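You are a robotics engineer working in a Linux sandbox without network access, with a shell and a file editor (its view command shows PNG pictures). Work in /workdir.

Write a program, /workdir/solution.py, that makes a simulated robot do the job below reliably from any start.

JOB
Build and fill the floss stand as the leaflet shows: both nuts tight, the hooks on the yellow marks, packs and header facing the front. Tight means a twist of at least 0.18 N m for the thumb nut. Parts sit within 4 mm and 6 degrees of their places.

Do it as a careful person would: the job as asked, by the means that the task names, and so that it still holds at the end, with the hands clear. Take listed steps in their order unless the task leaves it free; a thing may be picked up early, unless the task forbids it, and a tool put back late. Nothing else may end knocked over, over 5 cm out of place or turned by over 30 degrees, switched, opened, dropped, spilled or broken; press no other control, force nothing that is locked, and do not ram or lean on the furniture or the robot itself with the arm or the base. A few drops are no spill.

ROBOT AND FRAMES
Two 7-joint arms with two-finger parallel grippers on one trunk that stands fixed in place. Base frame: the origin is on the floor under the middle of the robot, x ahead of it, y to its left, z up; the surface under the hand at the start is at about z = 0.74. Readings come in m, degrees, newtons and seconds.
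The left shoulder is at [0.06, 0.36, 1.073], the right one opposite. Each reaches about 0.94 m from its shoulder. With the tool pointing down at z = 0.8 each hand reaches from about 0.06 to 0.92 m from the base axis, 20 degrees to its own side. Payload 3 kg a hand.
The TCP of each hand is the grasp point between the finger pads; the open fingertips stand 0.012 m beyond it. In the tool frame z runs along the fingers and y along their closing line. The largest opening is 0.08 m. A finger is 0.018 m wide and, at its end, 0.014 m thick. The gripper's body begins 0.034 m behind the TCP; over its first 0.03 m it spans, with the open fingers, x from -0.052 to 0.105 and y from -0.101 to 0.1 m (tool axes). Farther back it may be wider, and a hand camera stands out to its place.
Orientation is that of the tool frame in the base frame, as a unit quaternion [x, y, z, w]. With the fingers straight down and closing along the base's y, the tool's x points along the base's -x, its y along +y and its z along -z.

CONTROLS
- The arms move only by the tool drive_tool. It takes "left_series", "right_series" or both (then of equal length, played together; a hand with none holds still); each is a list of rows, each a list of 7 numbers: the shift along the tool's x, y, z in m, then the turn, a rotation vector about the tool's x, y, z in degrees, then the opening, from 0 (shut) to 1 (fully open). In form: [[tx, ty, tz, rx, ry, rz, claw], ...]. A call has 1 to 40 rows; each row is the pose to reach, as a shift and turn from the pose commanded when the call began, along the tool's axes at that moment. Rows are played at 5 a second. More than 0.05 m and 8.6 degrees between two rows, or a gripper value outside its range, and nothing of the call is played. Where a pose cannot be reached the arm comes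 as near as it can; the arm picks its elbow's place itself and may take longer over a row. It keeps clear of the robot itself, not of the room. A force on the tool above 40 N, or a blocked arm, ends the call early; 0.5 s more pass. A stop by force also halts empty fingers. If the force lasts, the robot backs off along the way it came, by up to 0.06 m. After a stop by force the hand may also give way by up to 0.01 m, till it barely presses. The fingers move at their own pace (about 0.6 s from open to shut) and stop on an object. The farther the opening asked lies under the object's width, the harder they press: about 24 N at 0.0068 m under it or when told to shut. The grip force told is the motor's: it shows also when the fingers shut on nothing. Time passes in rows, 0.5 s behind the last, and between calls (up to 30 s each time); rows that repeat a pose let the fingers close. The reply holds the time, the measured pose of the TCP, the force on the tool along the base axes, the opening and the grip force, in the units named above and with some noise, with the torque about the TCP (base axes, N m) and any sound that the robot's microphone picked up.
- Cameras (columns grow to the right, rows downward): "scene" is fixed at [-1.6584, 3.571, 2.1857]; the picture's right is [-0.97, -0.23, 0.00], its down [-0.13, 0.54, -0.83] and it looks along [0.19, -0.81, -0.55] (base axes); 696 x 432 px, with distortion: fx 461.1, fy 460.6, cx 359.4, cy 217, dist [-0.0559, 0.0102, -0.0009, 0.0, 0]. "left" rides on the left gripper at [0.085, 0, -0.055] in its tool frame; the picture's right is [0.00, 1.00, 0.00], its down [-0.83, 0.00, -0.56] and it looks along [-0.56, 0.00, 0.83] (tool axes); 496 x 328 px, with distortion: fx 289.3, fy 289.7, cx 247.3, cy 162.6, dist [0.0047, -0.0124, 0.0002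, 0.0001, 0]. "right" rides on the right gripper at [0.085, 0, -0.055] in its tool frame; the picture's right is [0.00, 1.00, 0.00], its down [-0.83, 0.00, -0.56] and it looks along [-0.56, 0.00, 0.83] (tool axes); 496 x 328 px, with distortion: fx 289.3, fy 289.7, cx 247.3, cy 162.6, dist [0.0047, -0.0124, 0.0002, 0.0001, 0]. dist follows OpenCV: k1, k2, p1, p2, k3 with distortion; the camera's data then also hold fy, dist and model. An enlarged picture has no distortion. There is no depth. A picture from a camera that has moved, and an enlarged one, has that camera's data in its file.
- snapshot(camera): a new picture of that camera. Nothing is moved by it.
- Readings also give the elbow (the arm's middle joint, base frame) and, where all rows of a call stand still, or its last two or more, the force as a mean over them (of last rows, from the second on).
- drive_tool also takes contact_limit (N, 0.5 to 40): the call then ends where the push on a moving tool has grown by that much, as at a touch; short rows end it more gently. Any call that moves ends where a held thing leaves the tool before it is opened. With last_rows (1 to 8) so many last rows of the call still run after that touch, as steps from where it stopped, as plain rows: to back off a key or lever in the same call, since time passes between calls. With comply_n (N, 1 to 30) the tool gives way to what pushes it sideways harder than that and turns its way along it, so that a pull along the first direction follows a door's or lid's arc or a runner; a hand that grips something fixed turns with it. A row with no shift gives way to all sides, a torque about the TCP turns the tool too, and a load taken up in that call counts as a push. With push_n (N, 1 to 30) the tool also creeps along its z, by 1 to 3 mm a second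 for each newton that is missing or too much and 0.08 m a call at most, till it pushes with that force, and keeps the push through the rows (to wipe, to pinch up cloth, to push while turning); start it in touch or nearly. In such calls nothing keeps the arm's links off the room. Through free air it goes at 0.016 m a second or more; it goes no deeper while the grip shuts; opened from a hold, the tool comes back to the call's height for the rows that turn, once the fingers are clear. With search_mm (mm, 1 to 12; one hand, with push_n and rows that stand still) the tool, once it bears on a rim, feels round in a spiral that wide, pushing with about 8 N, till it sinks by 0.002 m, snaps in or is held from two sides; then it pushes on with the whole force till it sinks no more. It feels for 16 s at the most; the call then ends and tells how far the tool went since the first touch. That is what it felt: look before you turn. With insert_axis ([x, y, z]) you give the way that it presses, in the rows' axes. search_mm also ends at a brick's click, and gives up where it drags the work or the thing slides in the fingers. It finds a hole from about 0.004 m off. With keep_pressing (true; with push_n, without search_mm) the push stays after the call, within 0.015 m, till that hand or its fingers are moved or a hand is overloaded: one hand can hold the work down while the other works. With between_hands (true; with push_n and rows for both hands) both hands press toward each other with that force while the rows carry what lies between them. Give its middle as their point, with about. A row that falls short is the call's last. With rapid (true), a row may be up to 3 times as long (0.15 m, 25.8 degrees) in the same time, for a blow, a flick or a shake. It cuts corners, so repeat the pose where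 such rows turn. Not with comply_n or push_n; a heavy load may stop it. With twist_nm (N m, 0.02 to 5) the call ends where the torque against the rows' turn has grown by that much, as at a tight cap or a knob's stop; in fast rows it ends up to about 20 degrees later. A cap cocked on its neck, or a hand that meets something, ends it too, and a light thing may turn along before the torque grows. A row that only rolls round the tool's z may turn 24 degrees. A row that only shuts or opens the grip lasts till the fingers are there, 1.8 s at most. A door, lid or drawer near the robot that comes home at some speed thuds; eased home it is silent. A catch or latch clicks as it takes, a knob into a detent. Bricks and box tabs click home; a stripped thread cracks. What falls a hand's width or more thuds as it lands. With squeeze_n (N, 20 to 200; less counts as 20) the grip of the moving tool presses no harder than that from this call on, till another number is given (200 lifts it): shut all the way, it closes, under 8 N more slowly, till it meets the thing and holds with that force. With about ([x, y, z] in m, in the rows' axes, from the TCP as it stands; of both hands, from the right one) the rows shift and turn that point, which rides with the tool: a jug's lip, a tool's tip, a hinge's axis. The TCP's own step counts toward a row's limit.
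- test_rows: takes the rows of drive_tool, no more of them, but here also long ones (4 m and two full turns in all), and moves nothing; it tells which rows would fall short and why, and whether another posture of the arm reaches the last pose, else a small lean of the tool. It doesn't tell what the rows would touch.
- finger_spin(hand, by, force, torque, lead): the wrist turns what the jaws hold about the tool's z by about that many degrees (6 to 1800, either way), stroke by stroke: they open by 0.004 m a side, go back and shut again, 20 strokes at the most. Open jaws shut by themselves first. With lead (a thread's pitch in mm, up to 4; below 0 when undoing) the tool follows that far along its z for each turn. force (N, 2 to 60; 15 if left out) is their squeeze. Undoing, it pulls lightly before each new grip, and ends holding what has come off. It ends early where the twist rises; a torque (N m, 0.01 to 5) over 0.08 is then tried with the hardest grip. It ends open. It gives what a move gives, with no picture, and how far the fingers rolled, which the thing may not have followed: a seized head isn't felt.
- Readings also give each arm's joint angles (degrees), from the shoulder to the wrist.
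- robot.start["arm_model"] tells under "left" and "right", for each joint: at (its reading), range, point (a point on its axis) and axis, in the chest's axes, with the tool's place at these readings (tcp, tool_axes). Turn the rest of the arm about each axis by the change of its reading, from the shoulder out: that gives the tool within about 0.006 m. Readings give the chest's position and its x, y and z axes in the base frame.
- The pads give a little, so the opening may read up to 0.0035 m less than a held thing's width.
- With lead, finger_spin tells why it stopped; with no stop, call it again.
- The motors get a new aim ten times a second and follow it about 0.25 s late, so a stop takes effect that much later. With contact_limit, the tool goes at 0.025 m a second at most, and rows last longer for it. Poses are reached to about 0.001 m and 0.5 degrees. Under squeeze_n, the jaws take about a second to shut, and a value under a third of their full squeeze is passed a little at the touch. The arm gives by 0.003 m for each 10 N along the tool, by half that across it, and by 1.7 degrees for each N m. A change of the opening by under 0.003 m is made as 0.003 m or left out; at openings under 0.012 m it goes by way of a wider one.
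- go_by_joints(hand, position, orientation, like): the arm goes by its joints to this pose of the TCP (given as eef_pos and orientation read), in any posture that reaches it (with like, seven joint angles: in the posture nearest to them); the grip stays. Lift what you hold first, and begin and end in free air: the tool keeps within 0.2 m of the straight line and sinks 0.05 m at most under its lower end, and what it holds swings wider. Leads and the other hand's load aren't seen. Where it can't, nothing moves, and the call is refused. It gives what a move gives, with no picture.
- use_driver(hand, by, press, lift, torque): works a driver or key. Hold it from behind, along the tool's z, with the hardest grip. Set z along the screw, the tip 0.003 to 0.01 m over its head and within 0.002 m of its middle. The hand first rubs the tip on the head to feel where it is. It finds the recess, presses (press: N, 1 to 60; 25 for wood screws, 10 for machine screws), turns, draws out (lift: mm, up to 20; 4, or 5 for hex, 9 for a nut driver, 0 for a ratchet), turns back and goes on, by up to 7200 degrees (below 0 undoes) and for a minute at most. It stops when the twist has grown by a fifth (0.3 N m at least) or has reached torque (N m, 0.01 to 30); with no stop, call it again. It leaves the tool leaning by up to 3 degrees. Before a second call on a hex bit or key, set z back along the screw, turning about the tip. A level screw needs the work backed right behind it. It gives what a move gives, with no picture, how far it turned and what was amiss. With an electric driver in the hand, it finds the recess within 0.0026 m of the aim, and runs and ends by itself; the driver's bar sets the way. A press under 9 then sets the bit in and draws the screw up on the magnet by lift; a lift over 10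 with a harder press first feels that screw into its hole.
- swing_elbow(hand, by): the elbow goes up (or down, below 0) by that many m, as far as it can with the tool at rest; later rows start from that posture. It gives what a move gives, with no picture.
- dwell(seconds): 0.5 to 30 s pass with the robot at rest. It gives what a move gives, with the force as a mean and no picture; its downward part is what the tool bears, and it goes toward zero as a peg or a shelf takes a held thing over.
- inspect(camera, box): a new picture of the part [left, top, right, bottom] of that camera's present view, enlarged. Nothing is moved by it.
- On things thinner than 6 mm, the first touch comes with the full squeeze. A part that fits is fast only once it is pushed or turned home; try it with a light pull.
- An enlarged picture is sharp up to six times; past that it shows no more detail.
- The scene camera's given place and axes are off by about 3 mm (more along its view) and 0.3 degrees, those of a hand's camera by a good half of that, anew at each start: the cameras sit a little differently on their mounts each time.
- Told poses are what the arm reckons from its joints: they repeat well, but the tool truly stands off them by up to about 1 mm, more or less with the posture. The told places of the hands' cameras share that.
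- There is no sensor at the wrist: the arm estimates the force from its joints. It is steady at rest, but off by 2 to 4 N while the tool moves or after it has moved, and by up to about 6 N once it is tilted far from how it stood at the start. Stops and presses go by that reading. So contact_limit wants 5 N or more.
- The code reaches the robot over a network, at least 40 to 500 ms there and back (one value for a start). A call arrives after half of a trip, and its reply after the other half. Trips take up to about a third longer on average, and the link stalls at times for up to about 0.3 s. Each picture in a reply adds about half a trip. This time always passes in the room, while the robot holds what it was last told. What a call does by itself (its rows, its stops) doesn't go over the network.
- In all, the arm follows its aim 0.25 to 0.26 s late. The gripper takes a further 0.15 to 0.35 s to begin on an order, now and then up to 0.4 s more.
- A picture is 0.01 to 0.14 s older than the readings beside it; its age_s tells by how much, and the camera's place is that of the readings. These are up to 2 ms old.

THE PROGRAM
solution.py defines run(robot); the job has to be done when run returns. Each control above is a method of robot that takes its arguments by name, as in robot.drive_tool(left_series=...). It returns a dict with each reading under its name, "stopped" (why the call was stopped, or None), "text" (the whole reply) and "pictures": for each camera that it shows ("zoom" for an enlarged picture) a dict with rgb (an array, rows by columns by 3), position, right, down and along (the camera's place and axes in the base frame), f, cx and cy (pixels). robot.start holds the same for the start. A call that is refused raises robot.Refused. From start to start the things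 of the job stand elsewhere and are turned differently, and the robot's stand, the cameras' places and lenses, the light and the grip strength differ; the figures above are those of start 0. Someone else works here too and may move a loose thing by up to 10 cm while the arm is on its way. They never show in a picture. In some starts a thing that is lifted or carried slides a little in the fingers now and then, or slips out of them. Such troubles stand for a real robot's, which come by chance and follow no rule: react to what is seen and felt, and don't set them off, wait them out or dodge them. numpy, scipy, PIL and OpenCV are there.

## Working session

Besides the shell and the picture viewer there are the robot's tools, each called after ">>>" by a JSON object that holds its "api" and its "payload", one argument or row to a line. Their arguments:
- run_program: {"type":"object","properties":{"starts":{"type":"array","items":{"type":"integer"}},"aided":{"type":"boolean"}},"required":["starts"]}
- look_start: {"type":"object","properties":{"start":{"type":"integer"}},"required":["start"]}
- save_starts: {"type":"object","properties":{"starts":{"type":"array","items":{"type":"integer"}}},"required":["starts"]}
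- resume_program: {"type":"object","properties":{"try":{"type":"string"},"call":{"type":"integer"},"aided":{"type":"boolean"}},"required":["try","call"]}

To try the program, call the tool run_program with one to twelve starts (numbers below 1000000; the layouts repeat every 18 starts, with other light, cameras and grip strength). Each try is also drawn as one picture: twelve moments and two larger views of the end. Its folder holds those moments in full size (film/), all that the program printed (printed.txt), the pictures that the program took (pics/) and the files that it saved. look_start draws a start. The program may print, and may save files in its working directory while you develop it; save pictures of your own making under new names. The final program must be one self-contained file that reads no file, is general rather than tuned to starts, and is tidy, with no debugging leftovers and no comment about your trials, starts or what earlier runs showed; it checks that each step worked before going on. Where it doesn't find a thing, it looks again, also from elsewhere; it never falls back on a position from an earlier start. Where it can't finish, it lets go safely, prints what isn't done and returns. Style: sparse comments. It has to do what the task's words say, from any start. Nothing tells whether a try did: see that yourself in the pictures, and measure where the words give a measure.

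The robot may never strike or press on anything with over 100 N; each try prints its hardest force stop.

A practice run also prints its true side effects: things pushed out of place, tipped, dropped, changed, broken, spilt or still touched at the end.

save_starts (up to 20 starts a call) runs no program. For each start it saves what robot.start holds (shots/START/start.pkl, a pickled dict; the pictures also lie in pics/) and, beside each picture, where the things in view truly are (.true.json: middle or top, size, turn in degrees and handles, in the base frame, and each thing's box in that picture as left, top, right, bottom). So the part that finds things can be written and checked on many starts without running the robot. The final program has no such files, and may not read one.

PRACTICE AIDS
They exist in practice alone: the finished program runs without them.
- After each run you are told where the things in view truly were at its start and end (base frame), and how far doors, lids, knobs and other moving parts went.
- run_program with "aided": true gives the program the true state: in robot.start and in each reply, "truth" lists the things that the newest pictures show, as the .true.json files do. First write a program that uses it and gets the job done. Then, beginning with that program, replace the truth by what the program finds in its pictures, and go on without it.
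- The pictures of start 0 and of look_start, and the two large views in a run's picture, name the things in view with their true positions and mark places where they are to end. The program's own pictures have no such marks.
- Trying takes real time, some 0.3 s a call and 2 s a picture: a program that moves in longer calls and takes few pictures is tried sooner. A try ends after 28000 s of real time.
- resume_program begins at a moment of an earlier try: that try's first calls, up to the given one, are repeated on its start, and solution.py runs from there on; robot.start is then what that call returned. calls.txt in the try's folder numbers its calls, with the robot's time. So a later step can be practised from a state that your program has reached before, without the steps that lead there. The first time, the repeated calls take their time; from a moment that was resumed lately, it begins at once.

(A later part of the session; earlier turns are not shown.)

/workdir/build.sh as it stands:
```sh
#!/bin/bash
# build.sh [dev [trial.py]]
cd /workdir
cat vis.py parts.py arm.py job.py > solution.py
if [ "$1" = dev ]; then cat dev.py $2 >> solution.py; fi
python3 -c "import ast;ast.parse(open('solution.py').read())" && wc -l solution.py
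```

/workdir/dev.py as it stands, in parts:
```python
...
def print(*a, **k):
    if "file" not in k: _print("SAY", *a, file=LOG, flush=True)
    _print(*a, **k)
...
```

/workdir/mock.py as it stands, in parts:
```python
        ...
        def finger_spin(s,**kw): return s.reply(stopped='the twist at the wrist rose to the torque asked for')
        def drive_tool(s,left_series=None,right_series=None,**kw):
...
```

>>> {"api": "run_program", "payload": {
  "starts": [230,231,232,233,234,235,236,237,238,239,240,241]
}}

```text
start 230: the program ran to its end; ended at 1403 s after 467 calls; force stops 0; side effects: none; picture: runs/040_start230/film.png
truly, at the start (base frame, m): stand post middle [0.865, 0.169, 0.831], turned -87.0 degrees; stand post middle [0.868, 0.103, 0.831], turned -87.0 degrees; cross bar middle [0.575, 0.029, 0.759], turned -85.0 degrees; display hook middle [0.58, 0.348, 0.78], turned -75.0 degrees; display hook middle [0.596, 0.289, 0.78], turned -75.0 degrees; display hook middle [0.612, 0.229, 0.78], turned -75.0 degrees; mint floss pack middle [0.65, -0.349, 0.8], turned -115.0 degrees; waxed floss pack middle [0.615, -0.422, 0.8], turned -115.0 degrees; berry floss pack middle [0.684, -0.277, 0.8], turned -115.0 degrees; header card middle [0.848, -0.272, 0.784], turned -80.0 degrees; thumb nut middle [0.755, 0.359, 0.748], turned -118.0 degrees; thumb nut middle [0.838, 0.357, 0.748], turned -120.0 degrees; hook holder middle [0.622, 0.295, 0.76], turned -75.0 degrees; pack holder middle [0.657, -0.353, 0.75], turned -115.0 degrees; stand base middle [0.725, 0.0, 0.764], turned -90.0 degrees; post block middle [0.867, 0.136, 0.758], turned -87.0 degrees
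truly, at the end (base frame, m): stand post middle [0.765, 0.125, 0.833], turned 179.0 degrees; stand post middle [0.765, -0.125, 0.833], turned -91.0 degrees; cross bar middle [0.765, 0.0, 0.907], turned -90.0 degrees; display hook middle [0.727, 0.075, 0.909], turned -90.0 degrees; display hook middle [0.727, 0.0, 0.909], turned -90.0 degrees; display hook middle [0.727, -0.075, 0.909], turned -90.0 degrees; mint floss pack middle [0.72, 0.075, 0.848], turned -90.0 degrees; waxed floss pack middle [0.72, 0.0, 0.848], turned -90.0 degrees; berry floss pack middle [0.72, -0.075, 0.848], turned -90.0 degrees; header card middle [0.765, 0.001, 0.952], turned -90.0 degrees; thumb nut middle [0.765, 0.125, 0.916], turned -174.0 degrees; thumb nut middle [0.765, -0.125, 0.916], turned 79.0 degrees; pack holder middle [0.656, -0.353, 0.75], turned -116.0 degrees; hook holder middle [0.622, 0.295, 0.76], turned -75.0 degrees; header holder middle [0.848, -0.272, 0.75], turned -80.0 degrees
Trying again: the nut slipped out of the fingers
Trying again: the blue pack slipped out of the fingers
The stand is built and filled.

start 231: the program ran to its end; ended at 1076 s after 420 calls; force stops 0; side effects: none; picture: runs/040_start231/film.png
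truly, at the start (base frame, m): stand post middle [0.901, 0.199, 0.831], turned -103.0 degrees; stand post middle [0.886, 0.135, 0.831], turned -103.0 degrees; cross bar middle [0.604, -0.104, 0.759], turned -85.0 degrees; display hook middle [0.632, 0.381, 0.78], turned -64.0 degrees; display hook middle [0.659, 0.325, 0.78], turned -64.0 degrees; display hook middle [0.686, 0.269, 0.78], turned -64.0 degrees; mint floss pack middle [0.674, -0.304, 0.8], turned -85.0 degrees; waxed floss pack middle [0.682, -0.383, 0.8], turned -85.0 degrees; berry floss pack middle [0.667, -0.224, 0.8], turned -85.0 degrees; header card middle [0.861, -0.297, 0.784], turned -111.0 degrees; thumb nut middle [0.819, 0.287, 0.748], turned -109.0 degrees; thumb nut middle [0.818, 0.381, 0.748], turned -119.0 degrees; pack holder middle [0.682, -0.303, 0.75], turned -85.0 degrees; hook holder middle [0.683, 0.336, 0.76], turned -64.0 degrees; header holder middle [0.861, -0.297, 0.75], turned -111.0 degrees; stand base middle [0.725, 0.0, 0.764], turned -90.0 degrees
truly, at the end (base frame, m): stand post middle [0.765, 0.125, 0.833], turned 179.0 degrees; stand post middle [0.765, -0.126, 0.833], turned -91.0 degrees; cross bar middle [0.765, 0.0, 0.907], turned -90.0 degrees; display hook middle [0.726, 0.076, 0.909], turned -90.0 degrees; display hook middle [0.726, 0.0, 0.909], turned -90.0 degrees; display hook middle [0.726, -0.076, 0.909], turned -90.0 degrees; mint floss pack middle [0.719, 0.076, 0.848], turned -90.0 degrees; waxed floss pack middle [0.718, 0.0, 0.848], turned -90.0 degrees; berry floss pack middle [0.719, -0.076, 0.848], turned -90.0 degrees; header card middle [0.766, 0.001, 0.952], turned -90.0 degrees; thumb nut middle [0.765, -0.126, 0.916], turned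 -158.0 degrees; thumb nut middle [0.765, 0.125, 0.916], turned -173.0 degrees; hook holder middle [0.683, 0.336, 0.76], turned -64.0 degrees; pack holder middle [0.682, -0.303, 0.75], turned -85.0 degrees; header holder middle [0.862, -0.297, 0.75], turned -112.0 degrees
Trying again: the nut is not where it was
The stand is built and filled.

start 232: the program ran to its end; ended at 988 s after 407 calls; force stops 0; side effects: none; picture: runs/040_start232/film.png
truly, at the start (base frame, m): stand post middle [0.85, 0.251, 0.831], turned -95.0 degrees; stand post middle [0.844, 0.185, 0.831], turned -95.0 degrees; cross bar middle [0.621, 0.008, 0.759], turned -94.0 degrees; display hook middle [0.692, 0.345, 0.78], turned -107.0 degrees; display hook middle [0.674, 0.286, 0.78], turned -107.0 degrees; display hook middle [0.656, 0.226, 0.78], turned -107.0 degrees; mint floss pack middle [0.648, -0.299, 0.8], turned -105.0 degrees; waxed floss pack middle [0.628, -0.376, 0.8], turned -105.0 degrees; berry floss pack middle [0.668, -0.221, 0.8], turned -105.0 degrees; header card middle [0.84, -0.185, 0.784], turned -87.0 degrees; thumb nut middle [0.855, 0.361, 0.748], turned -64.0 degrees; thumb nut middle [0.787, 0.405, 0.748], turned -92.0 degrees; pack holder middle [0.656, -0.301, 0.75], turned -105.0 degrees; hook holder middle [0.699, 0.278, 0.76], turned -107.0 degrees; header holder middle [0.84, -0.185, 0.75], turned -87.0 degrees; stand base middle [0.725, 0.0, 0.764], turned -90.0 degrees
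truly, at the end (base frame, m): stand post middle [0.765, 0.125, 0.833], turned 179.0 degrees; stand post middle [0.765, -0.125, 0.833], turned -91.0 degrees; cross bar middle [0.765, 0.0, 0.907], turned -90.0 degrees; display hook middle [0.726, 0.074, 0.909], turned -90.0 degrees; display hook middle [0.726, 0.0, 0.909], turned -90.0 degrees; display hook middle [0.726, -0.076, 0.909], turned -90.0 degrees; mint floss pack middle [0.719, 0.074, 0.848], turned -90.0 degrees; waxed floss pack middle [0.719, 0.0, 0.848], turned -90.0 degrees; berry floss pack middle [0.72, -0.076, 0.848], turned -90.0 degrees; header card middle [0.765, 0.0, 0.952], turned -90.0 degrees; thumb nut middle [0.765, -0.125, 0.916], turned 126.0 degrees; thumb nut middle [0.765, 0.125, 0.916], turned -170.0 degrees; pack holder middle [0.656, -0.301, 0.75], turned -105.0 degrees; hook holder middle [0.699, 0.278, 0.76], turned -107.0 degrees
The stand is built and filled.

start 233: the program ran to its end; ended at 1197 s after 429 calls; force stops 0; side effects: none; picture: runs/040_start233/film.png
truly, at the start (base frame, m): stand post middle [0.845, 0.167, 0.831], turned -62.0 degrees; stand post middle [0.876, 0.108, 0.831], turned -62.0 degrees; cross bar middle [0.617, -0.03, 0.759], turned -94.0 degrees; display hook middle [0.619, 0.327, 0.78], turned -79.0 degrees; display hook middle [0.631, 0.266, 0.78], turned -79.0 degrees; display hook middle [0.643, 0.205, 0.78], turned -79.0 degrees; mint floss pack middle [0.631, -0.329, 0.8], turned -106.0 degrees; waxed floss pack middle [0.608, -0.406, 0.8], turned -106.0 degrees; berry floss pack middle [0.653, -0.252, 0.8], turned -106.0 degrees; header card middle [0.838, -0.348, 0.784], turned -108.0 degrees; thumb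 nut middle [0.803, 0.421, 0.748], turned -68.0 degrees; thumb nut middle [0.858, 0.35, 0.748], turned -104.0 degrees; pack holder middle [0.638, -0.331, 0.75], turned -106.0 degrees; hook holder middle [0.657, 0.271, 0.76], turned -79.0 degrees; stand base middle [0.725, 0.0, 0.764], turned -90.0 degrees; header holder middle [0.838, -0.348, 0.75], turned -108.0 degrees
truly, at the end (base frame, m): stand post middle [0.765, 0.125, 0.833], turned -91.0 degrees; stand post middle [0.765, -0.125, 0.833], turned -91.0 degrees; cross bar middle [0.765, 0.0, 0.907], turned -90.0 degrees; display hook middle [0.727, 0.075, 0.909], turned -90.0 degrees; display hook middle [0.727, 0.0, 0.909], turned -90.0 degrees; display hook middle [0.727, -0.075, 0.909], turned -90.0 degrees; mint floss pack middle [0.72, 0.075, 0.848], turned -90.0 degrees; waxed floss pack middle [0.719, 0.0, 0.848], turned -90.0 degrees; berry floss pack middle [0.721, -0.075, 0.848], turned -89.0 degrees; header card middle [0.764, 0.0, 0.952], turned -90.0 degrees; thumb nut middle [0.765, 0.125, 0.916], turned -117.0 degrees; thumb nut middle [0.765, -0.125, 0.916], turned 115.0 degrees; pack holder middle [0.637, -0.331, 0.75], turned -107.0 degrees; hook holder middle [0.657, 0.271, 0.76], turned -79.0 degrees; header holder middle [0.838, -0.348, 0.75], turned -108.0 degrees
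The stand is built and filled.

start 234: the program ran to its end; ended at 1109 s after 417 calls; force stops 0; side effects: none; picture: runs/040_start234/film.png
truly, at the start (base frame, m): stand post middle [0.855, 0.17, 0.831], turned -97.0 degrees; stand post middle [0.846, 0.105, 0.831], turned -97.0 degrees; cross bar middle [0.562, -0.005, 0.759], turned -89.0 degrees; display hook middle [0.642, 0.352, 0.78], turned -114.0 degrees; display hook middle [0.616, 0.296, 0.78], turned -114.0 degrees; display hook middle [0.59, 0.239, 0.78], turned -114.0 degrees; mint floss pack middle [0.65, -0.321, 0.8], turned -121.0 degrees; waxed floss pack middle [0.609, -0.39, 0.8], turned -121.0 degrees; berry floss pack middle [0.691, -0.252, 0.8], turned -121.0 degrees; header card middle [0.84, -0.264, 0.784], turned -90.0 degrees; thumb nut middle [0.752, 0.23, 0.748], turned -121.0 degrees; thumb nut middle [0.832, 0.354, 0.748], turned -110.0 degrees; pack holder middle [0.657, -0.325, 0.75], turned -121.0 degrees; hook holder middle [0.64, 0.285, 0.76], turned -114.0 degrees; stand base middle [0.725, 0.0, 0.764], turned -90.0 degrees; header holder middle [0.84, -0.264, 0.75], turned -90.0 degrees
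truly, at the end (base frame, m): stand post middle [0.765, 0.125, 0.833], turned 179.0 degrees; stand post middle [0.765, -0.125, 0.833], turned -92.0 degrees; cross bar middle [0.765, 0.0, 0.907], turned -90.0 degrees; display hook middle [0.726, 0.075, 0.909], turned -90.0 degrees; display hook middle [0.726, 0.0, 0.909], turned -90.0 degrees; display hook middle [0.727, -0.075, 0.909], turned -90.0 degrees; mint floss pack middle [0.72, 0.075, 0.848], turned -90.0 degrees; waxed floss pack middle [0.72, 0.0, 0.848], turned -90.0 degrees; berry floss pack middle [0.72, -0.075, 0.848], turned -90.0 degrees; header card middle [0.763, 0.001, 0.952], turned -90.0 degrees; thumb nut middle [0.765, 0.125, 0.916], turned -142.0 degrees; thumb nut middle [0.765, -0.125, 0.916], turned 80.0 degrees; pack holder middle [0.656, -0.325, 0.75], turned -120.0 degrees; hook holder middle [0.64, 0.285, 0.76], turned -114.0 degrees; header holder middle [0.84, -0.264, 0.75], turned -90.0 degrees
The stand is built and filled.

start 235: the program ran to its end; ended at 1031 s after 423 calls; force stops 0; side effects: none; picture: runs/040_start235/film.png
truly, at the start (base frame, m): stand post middle [0.833, 0.29, 0.831], turned -78.0 degrees; stand post middle [0.847, 0.225, 0.831], turned -78.0 degrees; cross bar middle [0.582, -0.051, 0.759], turned -88.0 degrees; display hook middle [0.648, 0.394, 0.78], turned -88.0 degrees; display hook middle [0.65, 0.332, 0.78], turned -88.0 degrees; display hook middle [0.653, 0.27, 0.78], turned -88.0 degrees; mint floss pack middle [0.724, -0.321, 0.8], turned -87.0 degrees; waxed floss pack middle [0.729, -0.401, 0.8], turned -87.0 degrees; berry floss pack middle [0.72, -0.241, 0.8], turned -87.0 degrees; header card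 middle [0.867, -0.192, 0.784], turned -83.0 degrees; thumb nut middle [0.938, 0.316, 0.748], turned -64.0 degrees; thumb nut middle [0.823, 0.41, 0.748], turned -91.0 degrees; hook holder middle [0.677, 0.333, 0.76], turned -88.0 degrees; pack holder middle [0.732, -0.321, 0.75], turned -87.0 degrees; stand base middle [0.725, 0.0, 0.764], turned -90.0 degrees; post block middle [0.84, 0.257, 0.758], turned -78.0 degrees
truly, at the end (base frame, m): stand post middle [0.765, 0.125, 0.833], turned -91.0 degrees; stand post middle [0.765, -0.126, 0.833], turned -91.0 degrees; cross bar middle [0.765, 0.0, 0.907], turned -90.0 degrees; display hook middle [0.726, 0.074, 0.909], turned -90.0 degrees; display hook middle [0.726, -0.001, 0.909], turned -90.0 degrees; display hook middle [0.726, -0.075, 0.909], turned -90.0 degrees; mint floss pack middle [0.719, 0.074, 0.848], turned -90.0 degrees; waxed floss pack middle [0.72, -0.001, 0.848], turned -90.0 degrees; berry floss pack middle [0.719, -0.075, 0.848], turned -90.0 degrees; header card middle [0.763, 0.0, 0.952], turned -90.0 degrees; thumb nut middle [0.765, -0.126, 0.916], turned -50.0 degrees; thumb nut middle [0.765, 0.125, 0.916], turned -145.0 degrees; hook holder middle [0.676, 0.333, 0.76], turned -87.0 degrees; pack holder middle [0.731, -0.321, 0.75], turned -86.0 degrees; post block middle [0.84, 0.257, 0.758], turned -78.0 degrees
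The stand is built and filled.

start 236: the program ran to its end; ended at 1042 s after 433 calls; force stops 0; side effects: none; picture: runs/040_start236/film.png
truly, at the start (base frame, m): stand post middle [0.855, 0.286, 0.831], turned -63.0 degrees; stand post middle [0.885, 0.227, 0.831], turned -63.0 degrees; cross bar middle [0.609, 0.0, 0.759], turned -81.0 degrees; display hook middle [0.693, 0.372, 0.78], turned -117.0 degrees; display hook middle [0.665, 0.317, 0.78], turned -117.0 degrees; display hook middle [0.637, 0.262, 0.78], turned -117.0 degrees; mint floss pack middle [0.612, -0.302, 0.8], turned -88.0 degrees; waxed floss pack middle [0.615, -0.382, 0.8], turned -88.0 degrees; berry floss pack middle [0.61, -0.222, 0.8], turned -88.0 degrees; header card middle [0.832, -0.325, 0.784], turned -92.0 degrees; thumb nut middle [0.914, 0.387, 0.748], turned -116.0 degrees; thumb nut middle [0.849, 0.405, 0.748], turned -90.0 degrees; hook holder middle [0.688, 0.305, 0.76], turned -117.0 degrees; pack holder middle [0.62, -0.302, 0.75], turned -88.0 degrees; post block middle [0.87, 0.257, 0.758], turned -63.0 degrees; stand base middle [0.725, 0.0, 0.764], turned -90.0 degrees
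truly, at the end (base frame, m): stand post middle [0.765, 0.125, 0.834], turned -91.0 degrees; stand post middle [0.765, -0.125, 0.834], turned -91.0 degrees; cross bar middle [0.764, 0.001, 0.907], turned -90.0 degrees; display hook middle [0.726, 0.076, 0.909], turned -90.0 degrees; display hook middle [0.726, 0.0, 0.909], turned -90.0 degrees; display hook middle [0.726, -0.075, 0.909], turned -90.0 degrees; mint floss pack middle [0.719, 0.075, 0.848], turned -90.0 degrees; waxed floss pack middle [0.718, 0.0, 0.848], turned -90.0 degrees; berry floss pack middle [0.718, -0.075, 0.848], turned -90.0 degrees; header card middle [0.764, 0.001, 0.952], turned -90.0 degrees; thumb nut middle [0.764, -0.125, 0.916], turned 101.0 degrees; thumb nut middle [0.764, 0.125, 0.916], turned -48.0 degrees; hook holder middle [0.687, 0.305, 0.76], turned -117.0 degrees; pack holder middle [0.619, -0.302, 0.75], turned -88.0 degrees; header holder middle [0.833, -0.325, 0.75], turned -93.0 degrees; post block middle [0.87, 0.257, 0.758], turned -63.0 degrees
Trying again: the nut is not where it was
The stand is built and filled.

start 237: the program ran to its end; ended at 1476 s after 545 calls; force stops 0; side effects: none; picture: runs/040_start237/film.png
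truly, at the start (base frame, m): stand post middle [0.817, 0.288, 0.831], turned -88.0 degrees; stand post middle [0.82, 0.222, 0.831], turned -88.0 degrees; cross bar middle [0.623, 0.021, 0.759], turned -86.0 degrees; display hook middle [0.677, 0.345, 0.78], turned -96.0 degrees; display hook middle [0.67, 0.283, 0.78], turned -96.0 degrees; display hook middle [0.663, 0.222, 0.78], turned -96.0 degrees; mint floss pack middle [0.648, -0.319, 0.8], turned -93.0 degrees; waxed floss pack middle [0.644, -0.399, 0.8], turned -93.0 degrees; berry floss pack middle [0.651, -0.239, 0.8], turned -93.0 degrees; header card middle [0.793, -0.331, 0.784], turned -99.0 degrees; thumb nut middle [0.918, 0.376, 0.748], turned -82.0 degrees; thumb nut middle [0.845, 0.403, 0.748], turned -53.0 degrees; pack holder middle [0.656, -0.32, 0.75], turned -93.0 degrees; hook holder middle [0.696, 0.28, 0.76], turned -96.0 degrees; stand base middle [0.725, 0.0, 0.764], turned -90.0 degrees; header holder middle [0.793, -0.331, 0.75], turned -99.0 degrees
truly, at the end (base frame, m): stand post middle [0.765, 0.124, 0.833], turned -90.0 degrees; stand post middle [0.765, -0.125, 0.833], turned -2.0 degrees; cross bar middle [0.765, -0.001, 0.907], turned -90.0 degrees; display hook middle [0.727, 0.074, 0.909], turned -90.0 degrees; display hook middle [0.727, 0.0, 0.909], turned -90.0 degrees; display hook middle [0.727, -0.075, 0.909], turned -90.0 degrees; mint floss pack middle [0.719, 0.074, 0.848], turned -90.0 degrees; waxed floss pack middle [0.72, 0.0, 0.848], turned -90.0 degrees; berry floss pack middle [0.72, -0.075, 0.848], turned -91.0 degrees; header card middle [0.767, -0.001, 0.952], turned -90.0 degrees; thumb nut middle [0.765, -0.125, 0.916], turned 165.0 degrees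; thumb nut middle [0.765, 0.124, 0.916], turned -105.0 degrees; pack holder middle [0.653, -0.32, 0.75], turned -91.0 degrees; header holder middle [0.793, -0.331, 0.75], turned -99.0 degrees; hook holder middle [0.695, 0.28, 0.76], turned -96.0 degrees; post block middle [0.819, 0.255, 0.758], turned -88.0 degrees
Trying again: the post slipped out of the fingers
Trying again: the hook slipped out of the fingers
Trying again: the blue pack slipped out of the fingers
The stand is built and filled.

start 238: the program ran to its end; ended at 1243 s after 489 calls; force stops 0; side effects: none; picture: runs/040_start238/film.png
truly, at the start (base frame, m): stand post middle [0.835, 0.269, 0.831], turned -112.0 degrees; stand post middle [0.811, 0.208, 0.831], turned -112.0 degrees; cross bar middle [0.59, -0.084, 0.759], turned -86.0 degrees; display hook middle [0.668, 0.359, 0.78], turned -85.0 degrees; display hook middle [0.673, 0.297, 0.78], turned -85.0 degrees; display hook middle [0.678, 0.235, 0.78], turned -85.0 degrees; mint floss pack middle [0.722, -0.303, 0.8], turned -92.0 degrees; waxed floss pack middle [0.719, -0.383, 0.8], turned -92.0 degrees; berry floss pack middle [0.724, -0.223, 0.8], turned -92.0 degrees; header card middle [0.87, -0.277, 0.784], turned -108.0 degrees; thumb nut middle [0.759, 0.431, 0.748], turned -120.0 degrees; thumb nut middle [0.822, 0.35, 0.748], turned -105.0 degrees; hook holder middle [0.699, 0.299, 0.76], turned -85.0 degrees; pack holder middle [0.73, -0.303, 0.75], turned -92.0 degrees; stand base middle [0.725, 0.0, 0.764], turned -90.0 degrees; post block middle [0.823, 0.238, 0.758], turned -112.0 degrees
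truly, at the end (base frame, m): stand post middle [0.765, 0.125, 0.833], turned 179.0 degrees; stand post middle [0.765, -0.125, 0.833], turned -91.0 degrees; cross bar middle [0.764, 0.0, 0.907], turned -90.0 degrees; display hook middle [0.726, 0.075, 0.909], turned -90.0 degrees; display hook middle [0.726, 0.0, 0.909], turned -90.0 degrees; display hook middle [0.726, -0.075, 0.909], turned -90.0 degrees; mint floss pack middle [0.719, 0.075, 0.848], turned -90.0 degrees; waxed floss pack middle [0.719, 0.0, 0.848], turned -90.0 degrees; berry floss pack middle [0.72, -0.075, 0.848], turned -90.0 degrees; header card middle [0.764, 0.0, 0.952], turned -90.0 degrees; thumb nut middle [0.765, 0.125, 0.916], turned 156.0 degrees; thumb nut middle [0.765, -0.125, 0.916], turned 134.0 degrees; hook holder middle [0.7, 0.299, 0.76], turned -85.0 degrees; pack holder middle [0.729, -0.304, 0.75], turned -91.0 degrees; post block middle [0.823, 0.238, 0.758], turned -112.0 degrees; header holder middle [0.871, -0.277, 0.75], turned -108.0 degrees
Trying again: the post slipped out of the fingers
Trying again: the post slipped out of the fingers
Trying again: the post slipped out of the fingers
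The stand is built and filled.

start 239: the program ran to its end; ended at 1151 s after 424 calls; force stops 0; side effects: none; picture: runs/040_start239/film.png
truly, at the start (base frame, m): stand post middle [0.837, 0.286, 0.831], turned -101.0 degrees; stand post middle [0.824, 0.221, 0.831], turned -101.0 degrees; cross bar middle [0.612, 0.065, 0.759], turned -95.0 degrees; display hook middle [0.69, 0.332, 0.78], turned -82.0 degrees; display hook middle [0.698, 0.27, 0.78], turned -82.0 degrees; display hook middle [0.706, 0.209, 0.78], turned -82.0 degrees; mint floss pack middle [0.719, -0.348, 0.8], turned -102.0 degrees; waxed floss pack middle [0.702, -0.426, 0.8], turned -102.0 degrees; berry floss pack middle [0.736, -0.27, 0.8], turned -102.0 degrees; header card middle [0.901, -0.251, 0.784], turned -95.0 degrees; thumb nut middle [0.739, 0.417, 0.748], turned -91.0 degrees; thumb nut middle [0.843, 0.38, 0.748], turned -119.0 degrees; pack holder middle [0.727, -0.35, 0.75], turned -102.0 degrees; hook holder middle [0.724, 0.274, 0.76], turned -82.0 degrees
truly, at the end (base frame, m): stand post middle [0.765, 0.125, 0.833], turned 179.0 degrees; stand post middle [0.765, -0.125, 0.833], turned -92.0 degrees; cross bar middle [0.765, 0.0, 0.907], turned -90.0 degrees; display hook middle [0.727, 0.075, 0.909], turned -90.0 degrees; display hook middle [0.726, 0.0, 0.909], turned -90.0 degrees; display hook middle [0.726, -0.075, 0.909], turned -90.0 degrees; mint floss pack middle [0.719, 0.075, 0.848], turned -90.0 degrees; waxed floss pack middle [0.719, 0.0, 0.848], turned -91.0 degrees; berry floss pack middle [0.721, -0.075, 0.848], turned -90.0 degrees; header card middle [0.763, 0.001, 0.952], turned -90.0 degrees; thumb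 nut middle [0.765, 0.125, 0.916], turned -113.0 degrees; thumb nut middle [0.765, -0.125, 0.916], turned 102.0 degrees; pack holder middle [0.726, -0.35, 0.75], turned -102.0 degrees; hook holder middle [0.724, 0.274, 0.76], turned -82.0 degrees; post block middle [0.83, 0.254, 0.758], turned -101.0 degrees
The stand is built and filled.

start 240: the program ran to its end; ended at 1067 s after 421 calls; force stops 0; side effects: none; picture: runs/040_start240/film.png
truly, at the start (base frame, m): stand post middle [0.919, 0.235, 0.831], turned -113.0 degrees; stand post middle [0.893, 0.174, 0.831], turned -113.0 degrees; cross bar middle [0.588, -0.016, 0.759], turned -78.0 degrees; display hook middle [0.599, 0.351, 0.78], turned -75.0 degrees; display hook middle [0.615, 0.291, 0.78], turned -75.0 degrees; display hook middle [0.631, 0.231, 0.78], turned -75.0 degrees; mint floss pack middle [0.622, -0.332, 0.8], turned -110.0 degrees; waxed floss pack middle [0.594, -0.407, 0.8], turned -110.0 degrees; berry floss pack middle [0.65, -0.257, 0.8], turned -110.0 degrees; header card middle [0.797, -0.32, 0.784], turned -81.0 degrees; thumb nut middle [0.762, 0.43, 0.748], turned -114.0 degrees; thumb nut middle [0.748, 0.325, 0.748], turned -62.0 degrees; pack holder middle [0.63, -0.335, 0.75], turned -110.0 degrees; hook holder middle [0.641, 0.298, 0.76], turned -75.0 degrees; stand base middle [0.725, 0.0, 0.764], turned -90.0 degrees; header holder middle [0.797, -0.32, 0.75], turned -81.0 degrees
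truly, at the end (base frame, m): stand post middle [0.765, 0.125, 0.833], turned 179.0 degrees; stand post middle [0.765, -0.125, 0.833], turned -91.0 degrees; cross bar middle [0.764, 0.0, 0.907], turned -90.0 degrees; display hook middle [0.726, 0.075, 0.909], turned -90.0 degrees; display hook middle [0.726, 0.0, 0.909], turned -90.0 degrees; display hook middle [0.726, -0.075, 0.909], turned -90.0 degrees; mint floss pack middle [0.719, 0.075, 0.848], turned -90.0 degrees; waxed floss pack middle [0.719, 0.0, 0.848], turned -90.0 degrees; berry floss pack middle [0.719, -0.076, 0.848], turned -90.0 degrees; header card middle [0.763, 0.001, 0.952], turned -90.0 degrees; thumb nut middle [0.765, -0.125, 0.916], turned 132.0 degrees; thumb nut middle [0.765, 0.125, 0.916], turned 10.0 degrees; pack holder middle [0.629, -0.334, 0.75], turned -110.0 degrees; hook holder middle [0.641, 0.298, 0.76], turned -75.0 degrees; header holder middle [0.799, -0.32, 0.75], turned -81.0 degrees
The stand is built and filled.

start 241: the program ran to its end; ended at 1105 s after 406 calls; force stops 0; side effects: none; picture: runs/040_start241/film.png
truly, at the start (base frame, m): stand post middle [0.812, 0.291, 0.831], turned -54.0 degrees; stand post middle [0.851, 0.237, 0.831], turned -54.0 degrees; cross bar middle [0.61, -0.05, 0.759], turned -91.0 degrees; display hook middle [0.592, 0.35, 0.78], turned -92.0 degrees; display hook middle [0.589, 0.288, 0.78], turned -92.0 degrees; display hook middle [0.587, 0.226, 0.78], turned -92.0 degrees; mint floss pack middle [0.63, -0.338, 0.8], turned -80.0 degrees; waxed floss pack middle [0.644, -0.417, 0.8], turned -80.0 degrees; berry floss pack middle [0.617, -0.259, 0.8], turned -80.0 degrees; header card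 middle [0.777, -0.302, 0.784], turned -86.0 degrees; thumb nut middle [0.848, 0.422, 0.748], turned -87.0 degrees; thumb nut middle [0.731, 0.4, 0.748], turned -96.0 degrees; hook holder middle [0.616, 0.287, 0.76], turned -92.0 degrees; pack holder middle [0.638, -0.337, 0.75], turned -80.0 degrees; stand base middle [0.725, 0.0, 0.764], turned -90.0 degrees; post block middle [0.832, 0.264, 0.758], turned -54.0 degrees
truly, at the end (base frame, m): stand post middle [0.765, 0.125, 0.833], turned -91.0 degrees; stand post middle [0.765, -0.125, 0.833], turned -92.0 degrees; cross bar middle [0.765, 0.0, 0.907], turned -90.0 degrees; display hook middle [0.727, 0.075, 0.909], turned -90.0 degrees; display hook middle [0.727, 0.0, 0.909], turned -90.0 degrees; display hook middle [0.727, -0.075, 0.909], turned -90.0 degrees; mint floss pack middle [0.72, 0.075, 0.848], turned -90.0 degrees; waxed floss pack middle [0.72, 0.001, 0.848], turned -90.0 degrees; berry floss pack middle [0.719, -0.075, 0.848], turned -90.0 degrees; header card middle [0.763, 0.0, 0.952], turned -90.0 degrees; thumb nut middle [0.765, -0.125, 0.916], turned 97.0 degrees; thumb nut middle [0.765, 0.125, 0.916], turned -144.0 degrees; pack holder middle [0.638, -0.336, 0.75], turned -81.0 degrees; hook holder middle [0.617, 0.287, 0.76], turned -92.0 degrees; header holder middle [0.776, -0.302, 0.75], turned -85.0 degrees; post block middle [0.832, 0.264, 0.758], turned -54.0 degrees
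The stand is built and filled.
```

```bash
cd /workdir; cat vis.py parts.py arm.py job.py | cmp - solution.py && echo "solution.py matches the sources"; md5sum solution.py; ls -la solution.py; mkdir -p old/v6 && cp vis.py parts.py arm.py job.py solution.py old/v6/; ls runs/040_start230 runs/040_start230/film; cat runs/040_start230/printed.txt | cut -c1-300; grep -n -i "spin" runs/040_start230/calls.txt | cut -c1-300
```

```text
solution.py matches the sources
00085474052c96b85c08865b7ef0e3df  solution.py
-rw-r--r-- 1 agent agent 90563 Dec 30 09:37 solution.py
runs/040_start230:
calls.txt
film
film.png
pics
printed.txt
solution.py

runs/040_start230/film:
00_0s.png
01_38s.png
02_61s.png
03_94s.png
04_132s.png
05_170s.png
06_249s.png
07_418s.png
08_790s.png
09_1104s.png
10_1250s.png
11_1403s.png
Trying again: the nut slipped out of the fingers
Trying again: the blue pack slipped out of the fingers
The stand is built and filled.
159:159 355.8 s finger_spin
160:160 418.4 s finger_spin
161:161 487.1 s finger_spin
162:162 556.7 s finger_spin
163:163 620.2 s finger_spin
210:210 789.9 s finger_spin
211:211 851.8 s finger_spin
212:212 890.3 s finger_spin
```

View /workdir/runs/040_start237/film.png

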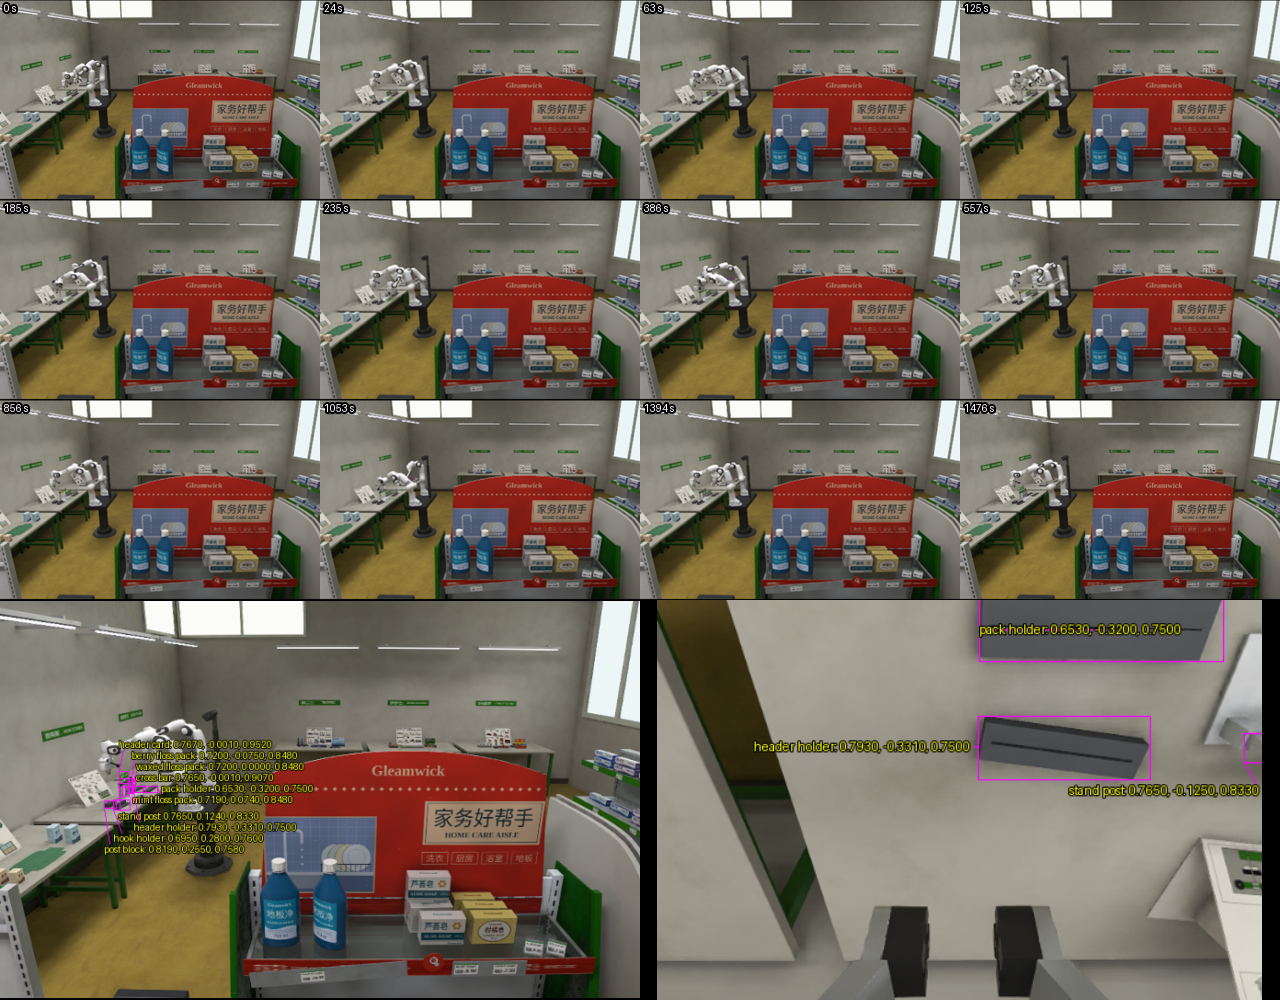

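```bash
cd /workdir && for s in $(seq 230 241); do d=runs/040_start$s; cmp -s $d/solution.py solution.py && same=same || same=DIFFERENT; echo "$s $same spins: $(grep finger_spin $d/calls.txt | awk '{printf "%s@%d ", $1, $2}') last pic: $(ls $d/pics | grep png | tail -1)"; done; cat m2.py; tail -12 runs/040_start230/calls.txt; ls runs/040_start230/pics | tail -8
```

```text
230 same spins: 159@355 160@418 161@487 162@556 163@620 210@789 211@851 212@890  last pic: 517_zoom.png
231 same spins: 132@286 133@350 134@385 193@567 194@630 195@666  last pic: 465_zoom.png
232 same spins: 134@269 135@330 136@365 188@519 189@581 190@623  last pic: 451_zoom.png
233 same spins: 136@278 137@339 138@406 139@444 189@597 190@658 191@727 192@803  last pic: 474_zoom.png
234 same spins: 136@305 137@369 138@406 188@572 189@635 190@672  last pic: 465_zoom.png
235 same spins: 138@284 139@344 140@377 193@540 194@600 195@634  last pic: 468_zoom.png
236 same spins: 153@310 154@371 155@406 208@562 209@623 210@658  last pic: 480_zoom.png
237 same spins: 164@385 165@449 166@499 217@662 218@725 219@770  last pic: 593_zoom.png
238 same spins: 212@507 213@567 214@608 260@756 261@815 262@849  last pic: 535_zoom.png
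239 same spins: 134@309 135@371 136@416 183@581 184@643 185@679  last pic: 472_zoom.png
240 same spins: 141@309 142@372 143@409 192@564 193@627 194@671  last pic: 468_zoom.png
241 same spins: 135@314 136@376 137@411 186@575 187@637 188@672  last pic: 455_zoom.png
import sys,cv2,numpy as np,os
# m2.py ncols scale files -> v/a.png
n=int(sys.argv[1]);sc=float(sys.argv[2]);ims=[]
for f in sys.argv[3:]:
    a=cv2.imread(f)
    if '/pics/' in f and 'scene' not in f: a=a[::-1,::-1].copy()
    a=cv2.resize(a,(int(496*sc),int(324*sc)),interpolation=cv2.INTER_AREA)
    cv2.putText(a,os.path.basename(f)[:-4],(4,14),0,0.5,(255,0,0),1);ims.append(a)
while len(ims)%n: ims.append(ims[0]*0)
cv2.imwrite('v/a.png',np.vstack([np.hstack(ims[i:i+n]) for i in range(0,len(ims),n)]))
456 1378.6 s drive_tool
457 1380.4 s go_by_joints
458 1384.4 s drive_tool
459 1384.7 s inspect
460 1388.4 s drive_tool
461 1392.6 s drive_tool
462 1394.3 s go_by_joints
463 1394.6 s inspect
464 1397.4 s drive_tool
465 1397.7 s inspect
466 1401.5 s drive_tool
467 1403.1 s go_by_joints
506_zoom.json
506_zoom.png
510_zoom.json
510_zoom.png
515_zoom.json
515_zoom.png
517_zoom.json
517_zoom.png
```

```bash
cd /workdir && grep -h -A1 " fi [lr]0 " runs/039_start208/log.txt | cut -c1-420 | head -16
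```

```text
#159 fi l0 by=1800 forc=15 torq=0.3 lead=1.0 764.7 124.6 930.0 F=0 -1 1 w=41.8 j=-4 48 32 75 -26 64 -189 sw=26 
   NOTE fingers rolled: 1060.0 | strokes: 7
#160 fi l0 by=1800 forc=15 torq=0.3 lead=1.0 764.1 122.1 927.5 F=-1 -1 -0 w=41.7 j=-5 49 35 74 -29 65 -188 sw=29 
   NOTE fingers rolled: 900.0 | strokes: 6
#161 fi l0 by=1800 forc=15 torq=0.3 lead=1.0 764.6 123.9 927.0 F=0 -1 1 w=41.7 j=15 43 5 76 -4 60 -14 sw=4 STOP the twist at the wrist rose to the torque asked for
   NOTE fingers rolled: 219.0 | strokes: 4
--
#209 fi r0 by=1800 forc=15 torq=0.3 lead=1.0 764.4 -123.8 929.9 F=-0 0 -1 w=41.8 j=29 45 -14 74 11 63 104 sw=11 
   NOTE fingers rolled: 1050.0 | strokes: 7
#210 fi r0 by=1800 forc=15 torq=0.3 lead=1.0 764.4 -125.2 929.7 F=-1 -1 -1 w=41.7 j=28 45 -13 74 10 63 104 sw=11 
   NOTE fingers rolled: 900.0 | strokes: 6
#211 fi r0 by=1800 forc=15 torq=0.3 lead=1.0 765.4 -125.9 928.9 F=-2 -1 -0 w=41.7 j=6 46 19 74 -15 64 -75 sw=-15 STOP the twist at the wrist rose to the torque asked for
   NOTE fingers rolled: 209.0 | strokes: 4
```

```bash
cd /workdir && python3 m2.py 4 0.75 $(for s in $(seq 230 241); do d=runs/040_start$s/pics; echo $d/$(ls $d | grep png | tail -1); done)
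```

```text
(no output)
```

View /workdir/v/a.png

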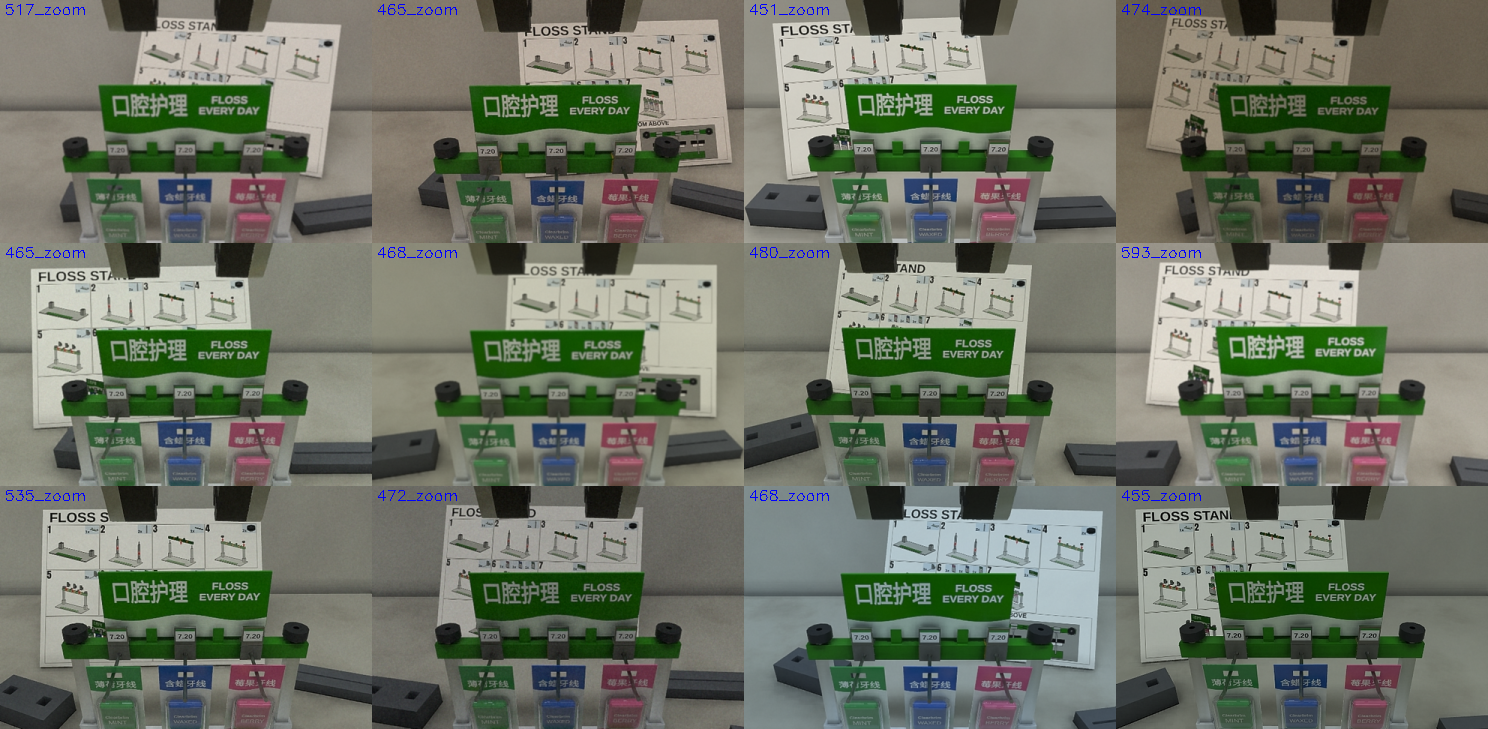

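```bash
cd /workdir && ls runs | sed -n '/^03[1-4]/p' | tr '\n' ' '; for d in runs/032* runs/033*; do echo "== $d"; wc -l $d/solution.py; tail -22 $d/solution.py | cut -c1-220; head -20 $d/printed.txt | cut -c1-220; done; sed -n 157,166p runs/040_start230/calls.txt; sed -n 187,195p runs/040_start233/calls.txt
```

```text
031_start100 031_start101 031_start102 031_start103 031_start104 031_start105 032_start100 033_start103 034_start110 034_start111 034_start112 034_start113 == runs/032_start100
1734 runs/032_start100/solution.py
    r = f(self, part, seat, *a); log(f"CONFIRM {part.name} {r}"); return r
_print = print
def print(*a, **k):
    if "file" not in k: _print("SAY", *a, file=LOG, flush=True)
    _print(*a, **k)
_run = run
def run(robot):
    t0 = time.process_time()
    try:
        (globals().get("trial") or _run)(Spy(robot))
    except Exception:
        e = sys.exc_info(); m = f"CRASH {e[1]!r} " + " > ".join(f"{f.name}:{f.line[:60]}" for f in traceback.extract_tb(e[2])[1:][-5:]); log(m); print(m[:110])
    log("cpu", time.process_time() - t0)
def trial(robot):
    r = robot.r
    a = r.drive_tool(left_series=[[0, 0, 0, 0, 0, 0, 0]] * 8, squeeze_n=200)
    out = []
    for k in range(14):
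        a = r.drive_tool(left_series=[[0, 0, 0, 0, 0, 0.8 if k else 0, 0]] * 4)
        t = [t for t in r.snapshot(camera="left")["truth"] if "nut" in t["name"] and abs(t["centre"][2] - .916) < .01]
        out.append(f"{a['left_joint angles'][6]:.1f}:{a['left_ft_torque'][2]:.2f}:{t and t[0].get('yaw')}")
    _print(a["left_width"], a["left_finger_force"], *out)
0.0266 27.9 -17.6:0.02:-174.0 -18.2:0.13:-174.0 -18.7:0.23:-175.0 -19.3:0.23:-175.0 -20.1:0.26:-176.0 -20.9:0.27:-177.0 -21.6:0.30:-178.0 -22.4:0.30:-178.0 -23.1:0.36:-179.0 -23.8:0.29:-180.0 -24.5:0.34:180.0 -25.2:0.29:
== runs/033_start103
1735 runs/033_start103/solution.py
_print = print
def print(*a, **k):
    if "file" not in k: _print("SAY", *a, file=LOG, flush=True)
    _print(*a, **k)
_run = run
def run(robot):
    t0 = time.process_time()
    try:
        (globals().get("trial") or _run)(Spy(robot))
    except Exception:
        e = sys.exc_info(); m = f"CRASH {e[1]!r} " + " > ".join(f"{f.name}:{f.line[:60]}" for f in traceback.extract_tb(e[2])[1:][-5:]); log(m); print(m[:110])
    log("cpu", time.process_time() - t0)
def trial(robot):
    r = robot.r
    def show(a): _print(a["stopped"], np.array(a["left_eef_pos"]) * 1000, a["left_ft_force"], [l for l in a["text"].split("\n") if not l.startswith(("time_s", "left_", "right_", "chest", "truth"))], a["time_s"])
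    show(r.drive_tool(left_series=[[0, 0, 0, 0, 0, 0, 0]], push_n=6, search_mm=3))
    for _ in range(4):
        a = r.finger_spin(hand="left", by=1800, force=15, torque=0.3, lead=1.0); show(a)
        if a["stopped"]: break
    a = r.drive_tool(left_series=[[0, 0, -0.01 * k, 0, 0, 0, 0.5] for k in (1, 2, 3, 4)])
    try: show(r.drive_tool(left_series=[[0, 0, 0, 0, 0, 0, 0.5]], push_n=1, contact_limit=18, insert_axis=[0, 0, -1]))
    except robot.Refused as e: _print("REFUSED", e)
stopped in row 1 (left hand): it sank and bears again, or is held from two sides; the commanded pose is now the measured one [767.  125.3 931.6] [-1.3, -2.0, 1.4] ["left joints allow a turn about the tool's z of: [180.0,
None [765.2 125.3 929.8] [-0.2, -0.5, -0.3] ['fingers rolled: 1060.0', 'strokes: 7'] 268.1
None [765.2 128.1 927.2] [-0.9, -0.6, 2.5] ['fingers rolled: 900.0', 'strokes: 6'] 329.2
the twist at the wrist rose to the torque asked for [765.1 126.7 927.1] [-0.8, -0.2, 0.9] ['fingers rolled: 210.0', 'strokes: 4', 'stopped: the twist at the wrist rose to the torque asked for'] 363.7
None [765.9 127.4 968. ] [0.6, 0.1, 1.3] ["left joints allow a turn about the tool's z of: [210.0, -140.0]"] 365.8
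157 291.0 s drive_tool
158 292.4 s drive_tool
159 355.8 s finger_spin
160 418.4 s finger_spin
161 487.1 s finger_spin
162 556.7 s finger_spin
163 620.2 s finger_spin
164 621.5 s drive_tool
165 621.8 s inspect
166 625.6 s drive_tool
187 533.1 s drive_tool
188 534.2 s drive_tool
189 597.1 s finger_spin
190 658.7 s finger_spin
191 727.5 s finger_spin
192 803.9 s finger_spin
193 804.8 s drive_tool
194 804.9 s inspect
195 808.1 s drive_tool
```

```bash
cd /workdir && cat > v/probe.py <<'EOF'
import numpy as np
def run(r):
    s = r.dwell(seconds=0.5)
    h = min(("left", "right"), key=lambda h: abs(s[h + "_eef_pos"][2] - 0.93))
    def nut():
        p = np.array(s[h + "_eef_pos"])
        t = [t for t in r.snapshot(camera=h)["truth"] if "nut" in t["name"] and np.linalg.norm(np.array(t["centre"]) - p) < 0.04]
        return t and (round(t[0]["centre"][2], 4), t[0].get("yaw"))
    print(h, s[h + "_eef_pos"], "width", s[h + "_width"], nut())
    if s[h + "_width"] < 0.03:
        for _ in range(7):
            a = r.finger_spin(hand=h, by=1800, force=15, torque=0.3, lead=1.0)
            print(a["stopped"], a[h + "_eef_pos"], [l for l in a["text"].split("\n") if l.startswith(("fingers", "strokes"))], nut())
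            if a["stopped"]: break
    a = r.drive_tool(**{h + "_series": [[0] * 7] * 8}, squeeze_n=200)
    out = []
    for k in range(10):
        a = r.drive_tool(**{h + "_series": [[0, 0, 0, 0, 0, 0.6 if k else 0, 0]] * 4})
        out.append(f"{a[h + '_ft_torque'][2]:.2f}:{nut()[1]}")
    print("grip", a[h + "_finger_force"], "torque:nut yaw", *out)
EOF
cp v/probe.py solution.py
```

```text
(no output)
```

>>> {"api": "resume_program", "payload": {
  "try": "040_start230",
  "call": 163,
  "aided": true
}}

```text
start 230: the program ran to its end; ended at 644 s after 23 calls; force stops 0; side effects: hs nut0 is still touched; picture: runs/041_start230/film.png
truly, at the start (base frame, m): stand post middle [0.865, 0.169, 0.831], turned -87.0 degrees; stand post middle [0.868, 0.103, 0.831], turned -87.0 degrees; cross bar middle [0.575, 0.029, 0.759], turned -85.0 degrees; display hook middle [0.58, 0.348, 0.78], turned -75.0 degrees; display hook middle [0.596, 0.289, 0.78], turned -75.0 degrees; display hook middle [0.612, 0.229, 0.78], turned -75.0 degrees; mint floss pack middle [0.65, -0.349, 0.8], turned -115.0 degrees; waxed floss pack middle [0.615, -0.422, 0.8], turned -115.0 degrees; berry floss pack middle [0.684, -0.277, 0.8], turned -115.0 degrees; header card middle [0.848, -0.272, 0.784], turned -80.0 degrees; thumb nut middle [0.755, 0.359, 0.748], turned -118.0 degrees; thumb nut middle [0.838, 0.357, 0.748], turned -120.0 degrees; hook holder middle [0.622, 0.295, 0.76], turned -75.0 degrees; pack holder middle [0.657, -0.353, 0.75], turned -115.0 degrees; stand base middle [0.725, 0.0, 0.764], turned -90.0 degrees; post block middle [0.867, 0.136, 0.758], turned -87.0 degrees
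truly, at the end (base frame, m): stand post middle [0.765, 0.125, 0.834], turned 178.0 degrees; stand post middle [0.764, -0.125, 0.834], turned -90.0 degrees; cross bar middle [0.764, 0.0, 0.907], turned -90.0 degrees; display hook middle [0.58, 0.348, 0.78], turned -75.0 degrees; display hook middle [0.596, 0.289, 0.78], turned -75.0 degrees; display hook middle [0.612, 0.229, 0.78], turned -75.0 degrees; mint floss pack middle [0.65, -0.349, 0.8], turned -115.0 degrees; waxed floss pack middle [0.615, -0.422, 0.8], turned -115.0 degrees; berry floss pack middle [0.684, -0.277, 0.8], turned -115.0 degrees; header card middle [0.848, -0.272, 0.784], turned -80.0 degrees; thumb nut middle [0.765, 0.125, 0.916], turned -178.0 degrees; post block middle [0.867, 0.136, 0.758], turned -87.0 degrees; stand base middle [0.725, 0.0, 0.764], turned -90.0 degrees; hook holder middle [0.622, 0.295, 0.76], turned -75.0 degrees; leaflet middle [1.102, -0.088, 0.873], turned -108.0 degrees; header holder middle [0.848, -0.272, 0.75], turned -80.0 degrees
left [0.7637, 0.1244, 0.9274] width 0.043 (0.916, -174.0)
grip 26.8 torque:nut yaw -0.01:-174.0 0.10:-174.0 0.13:-175.0 0.23:-175.0 0.19:-176.0 0.14:-176.0 0.24:-176.0 0.18:-177.0 0.23:-177.0 0.27:-178.0
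```

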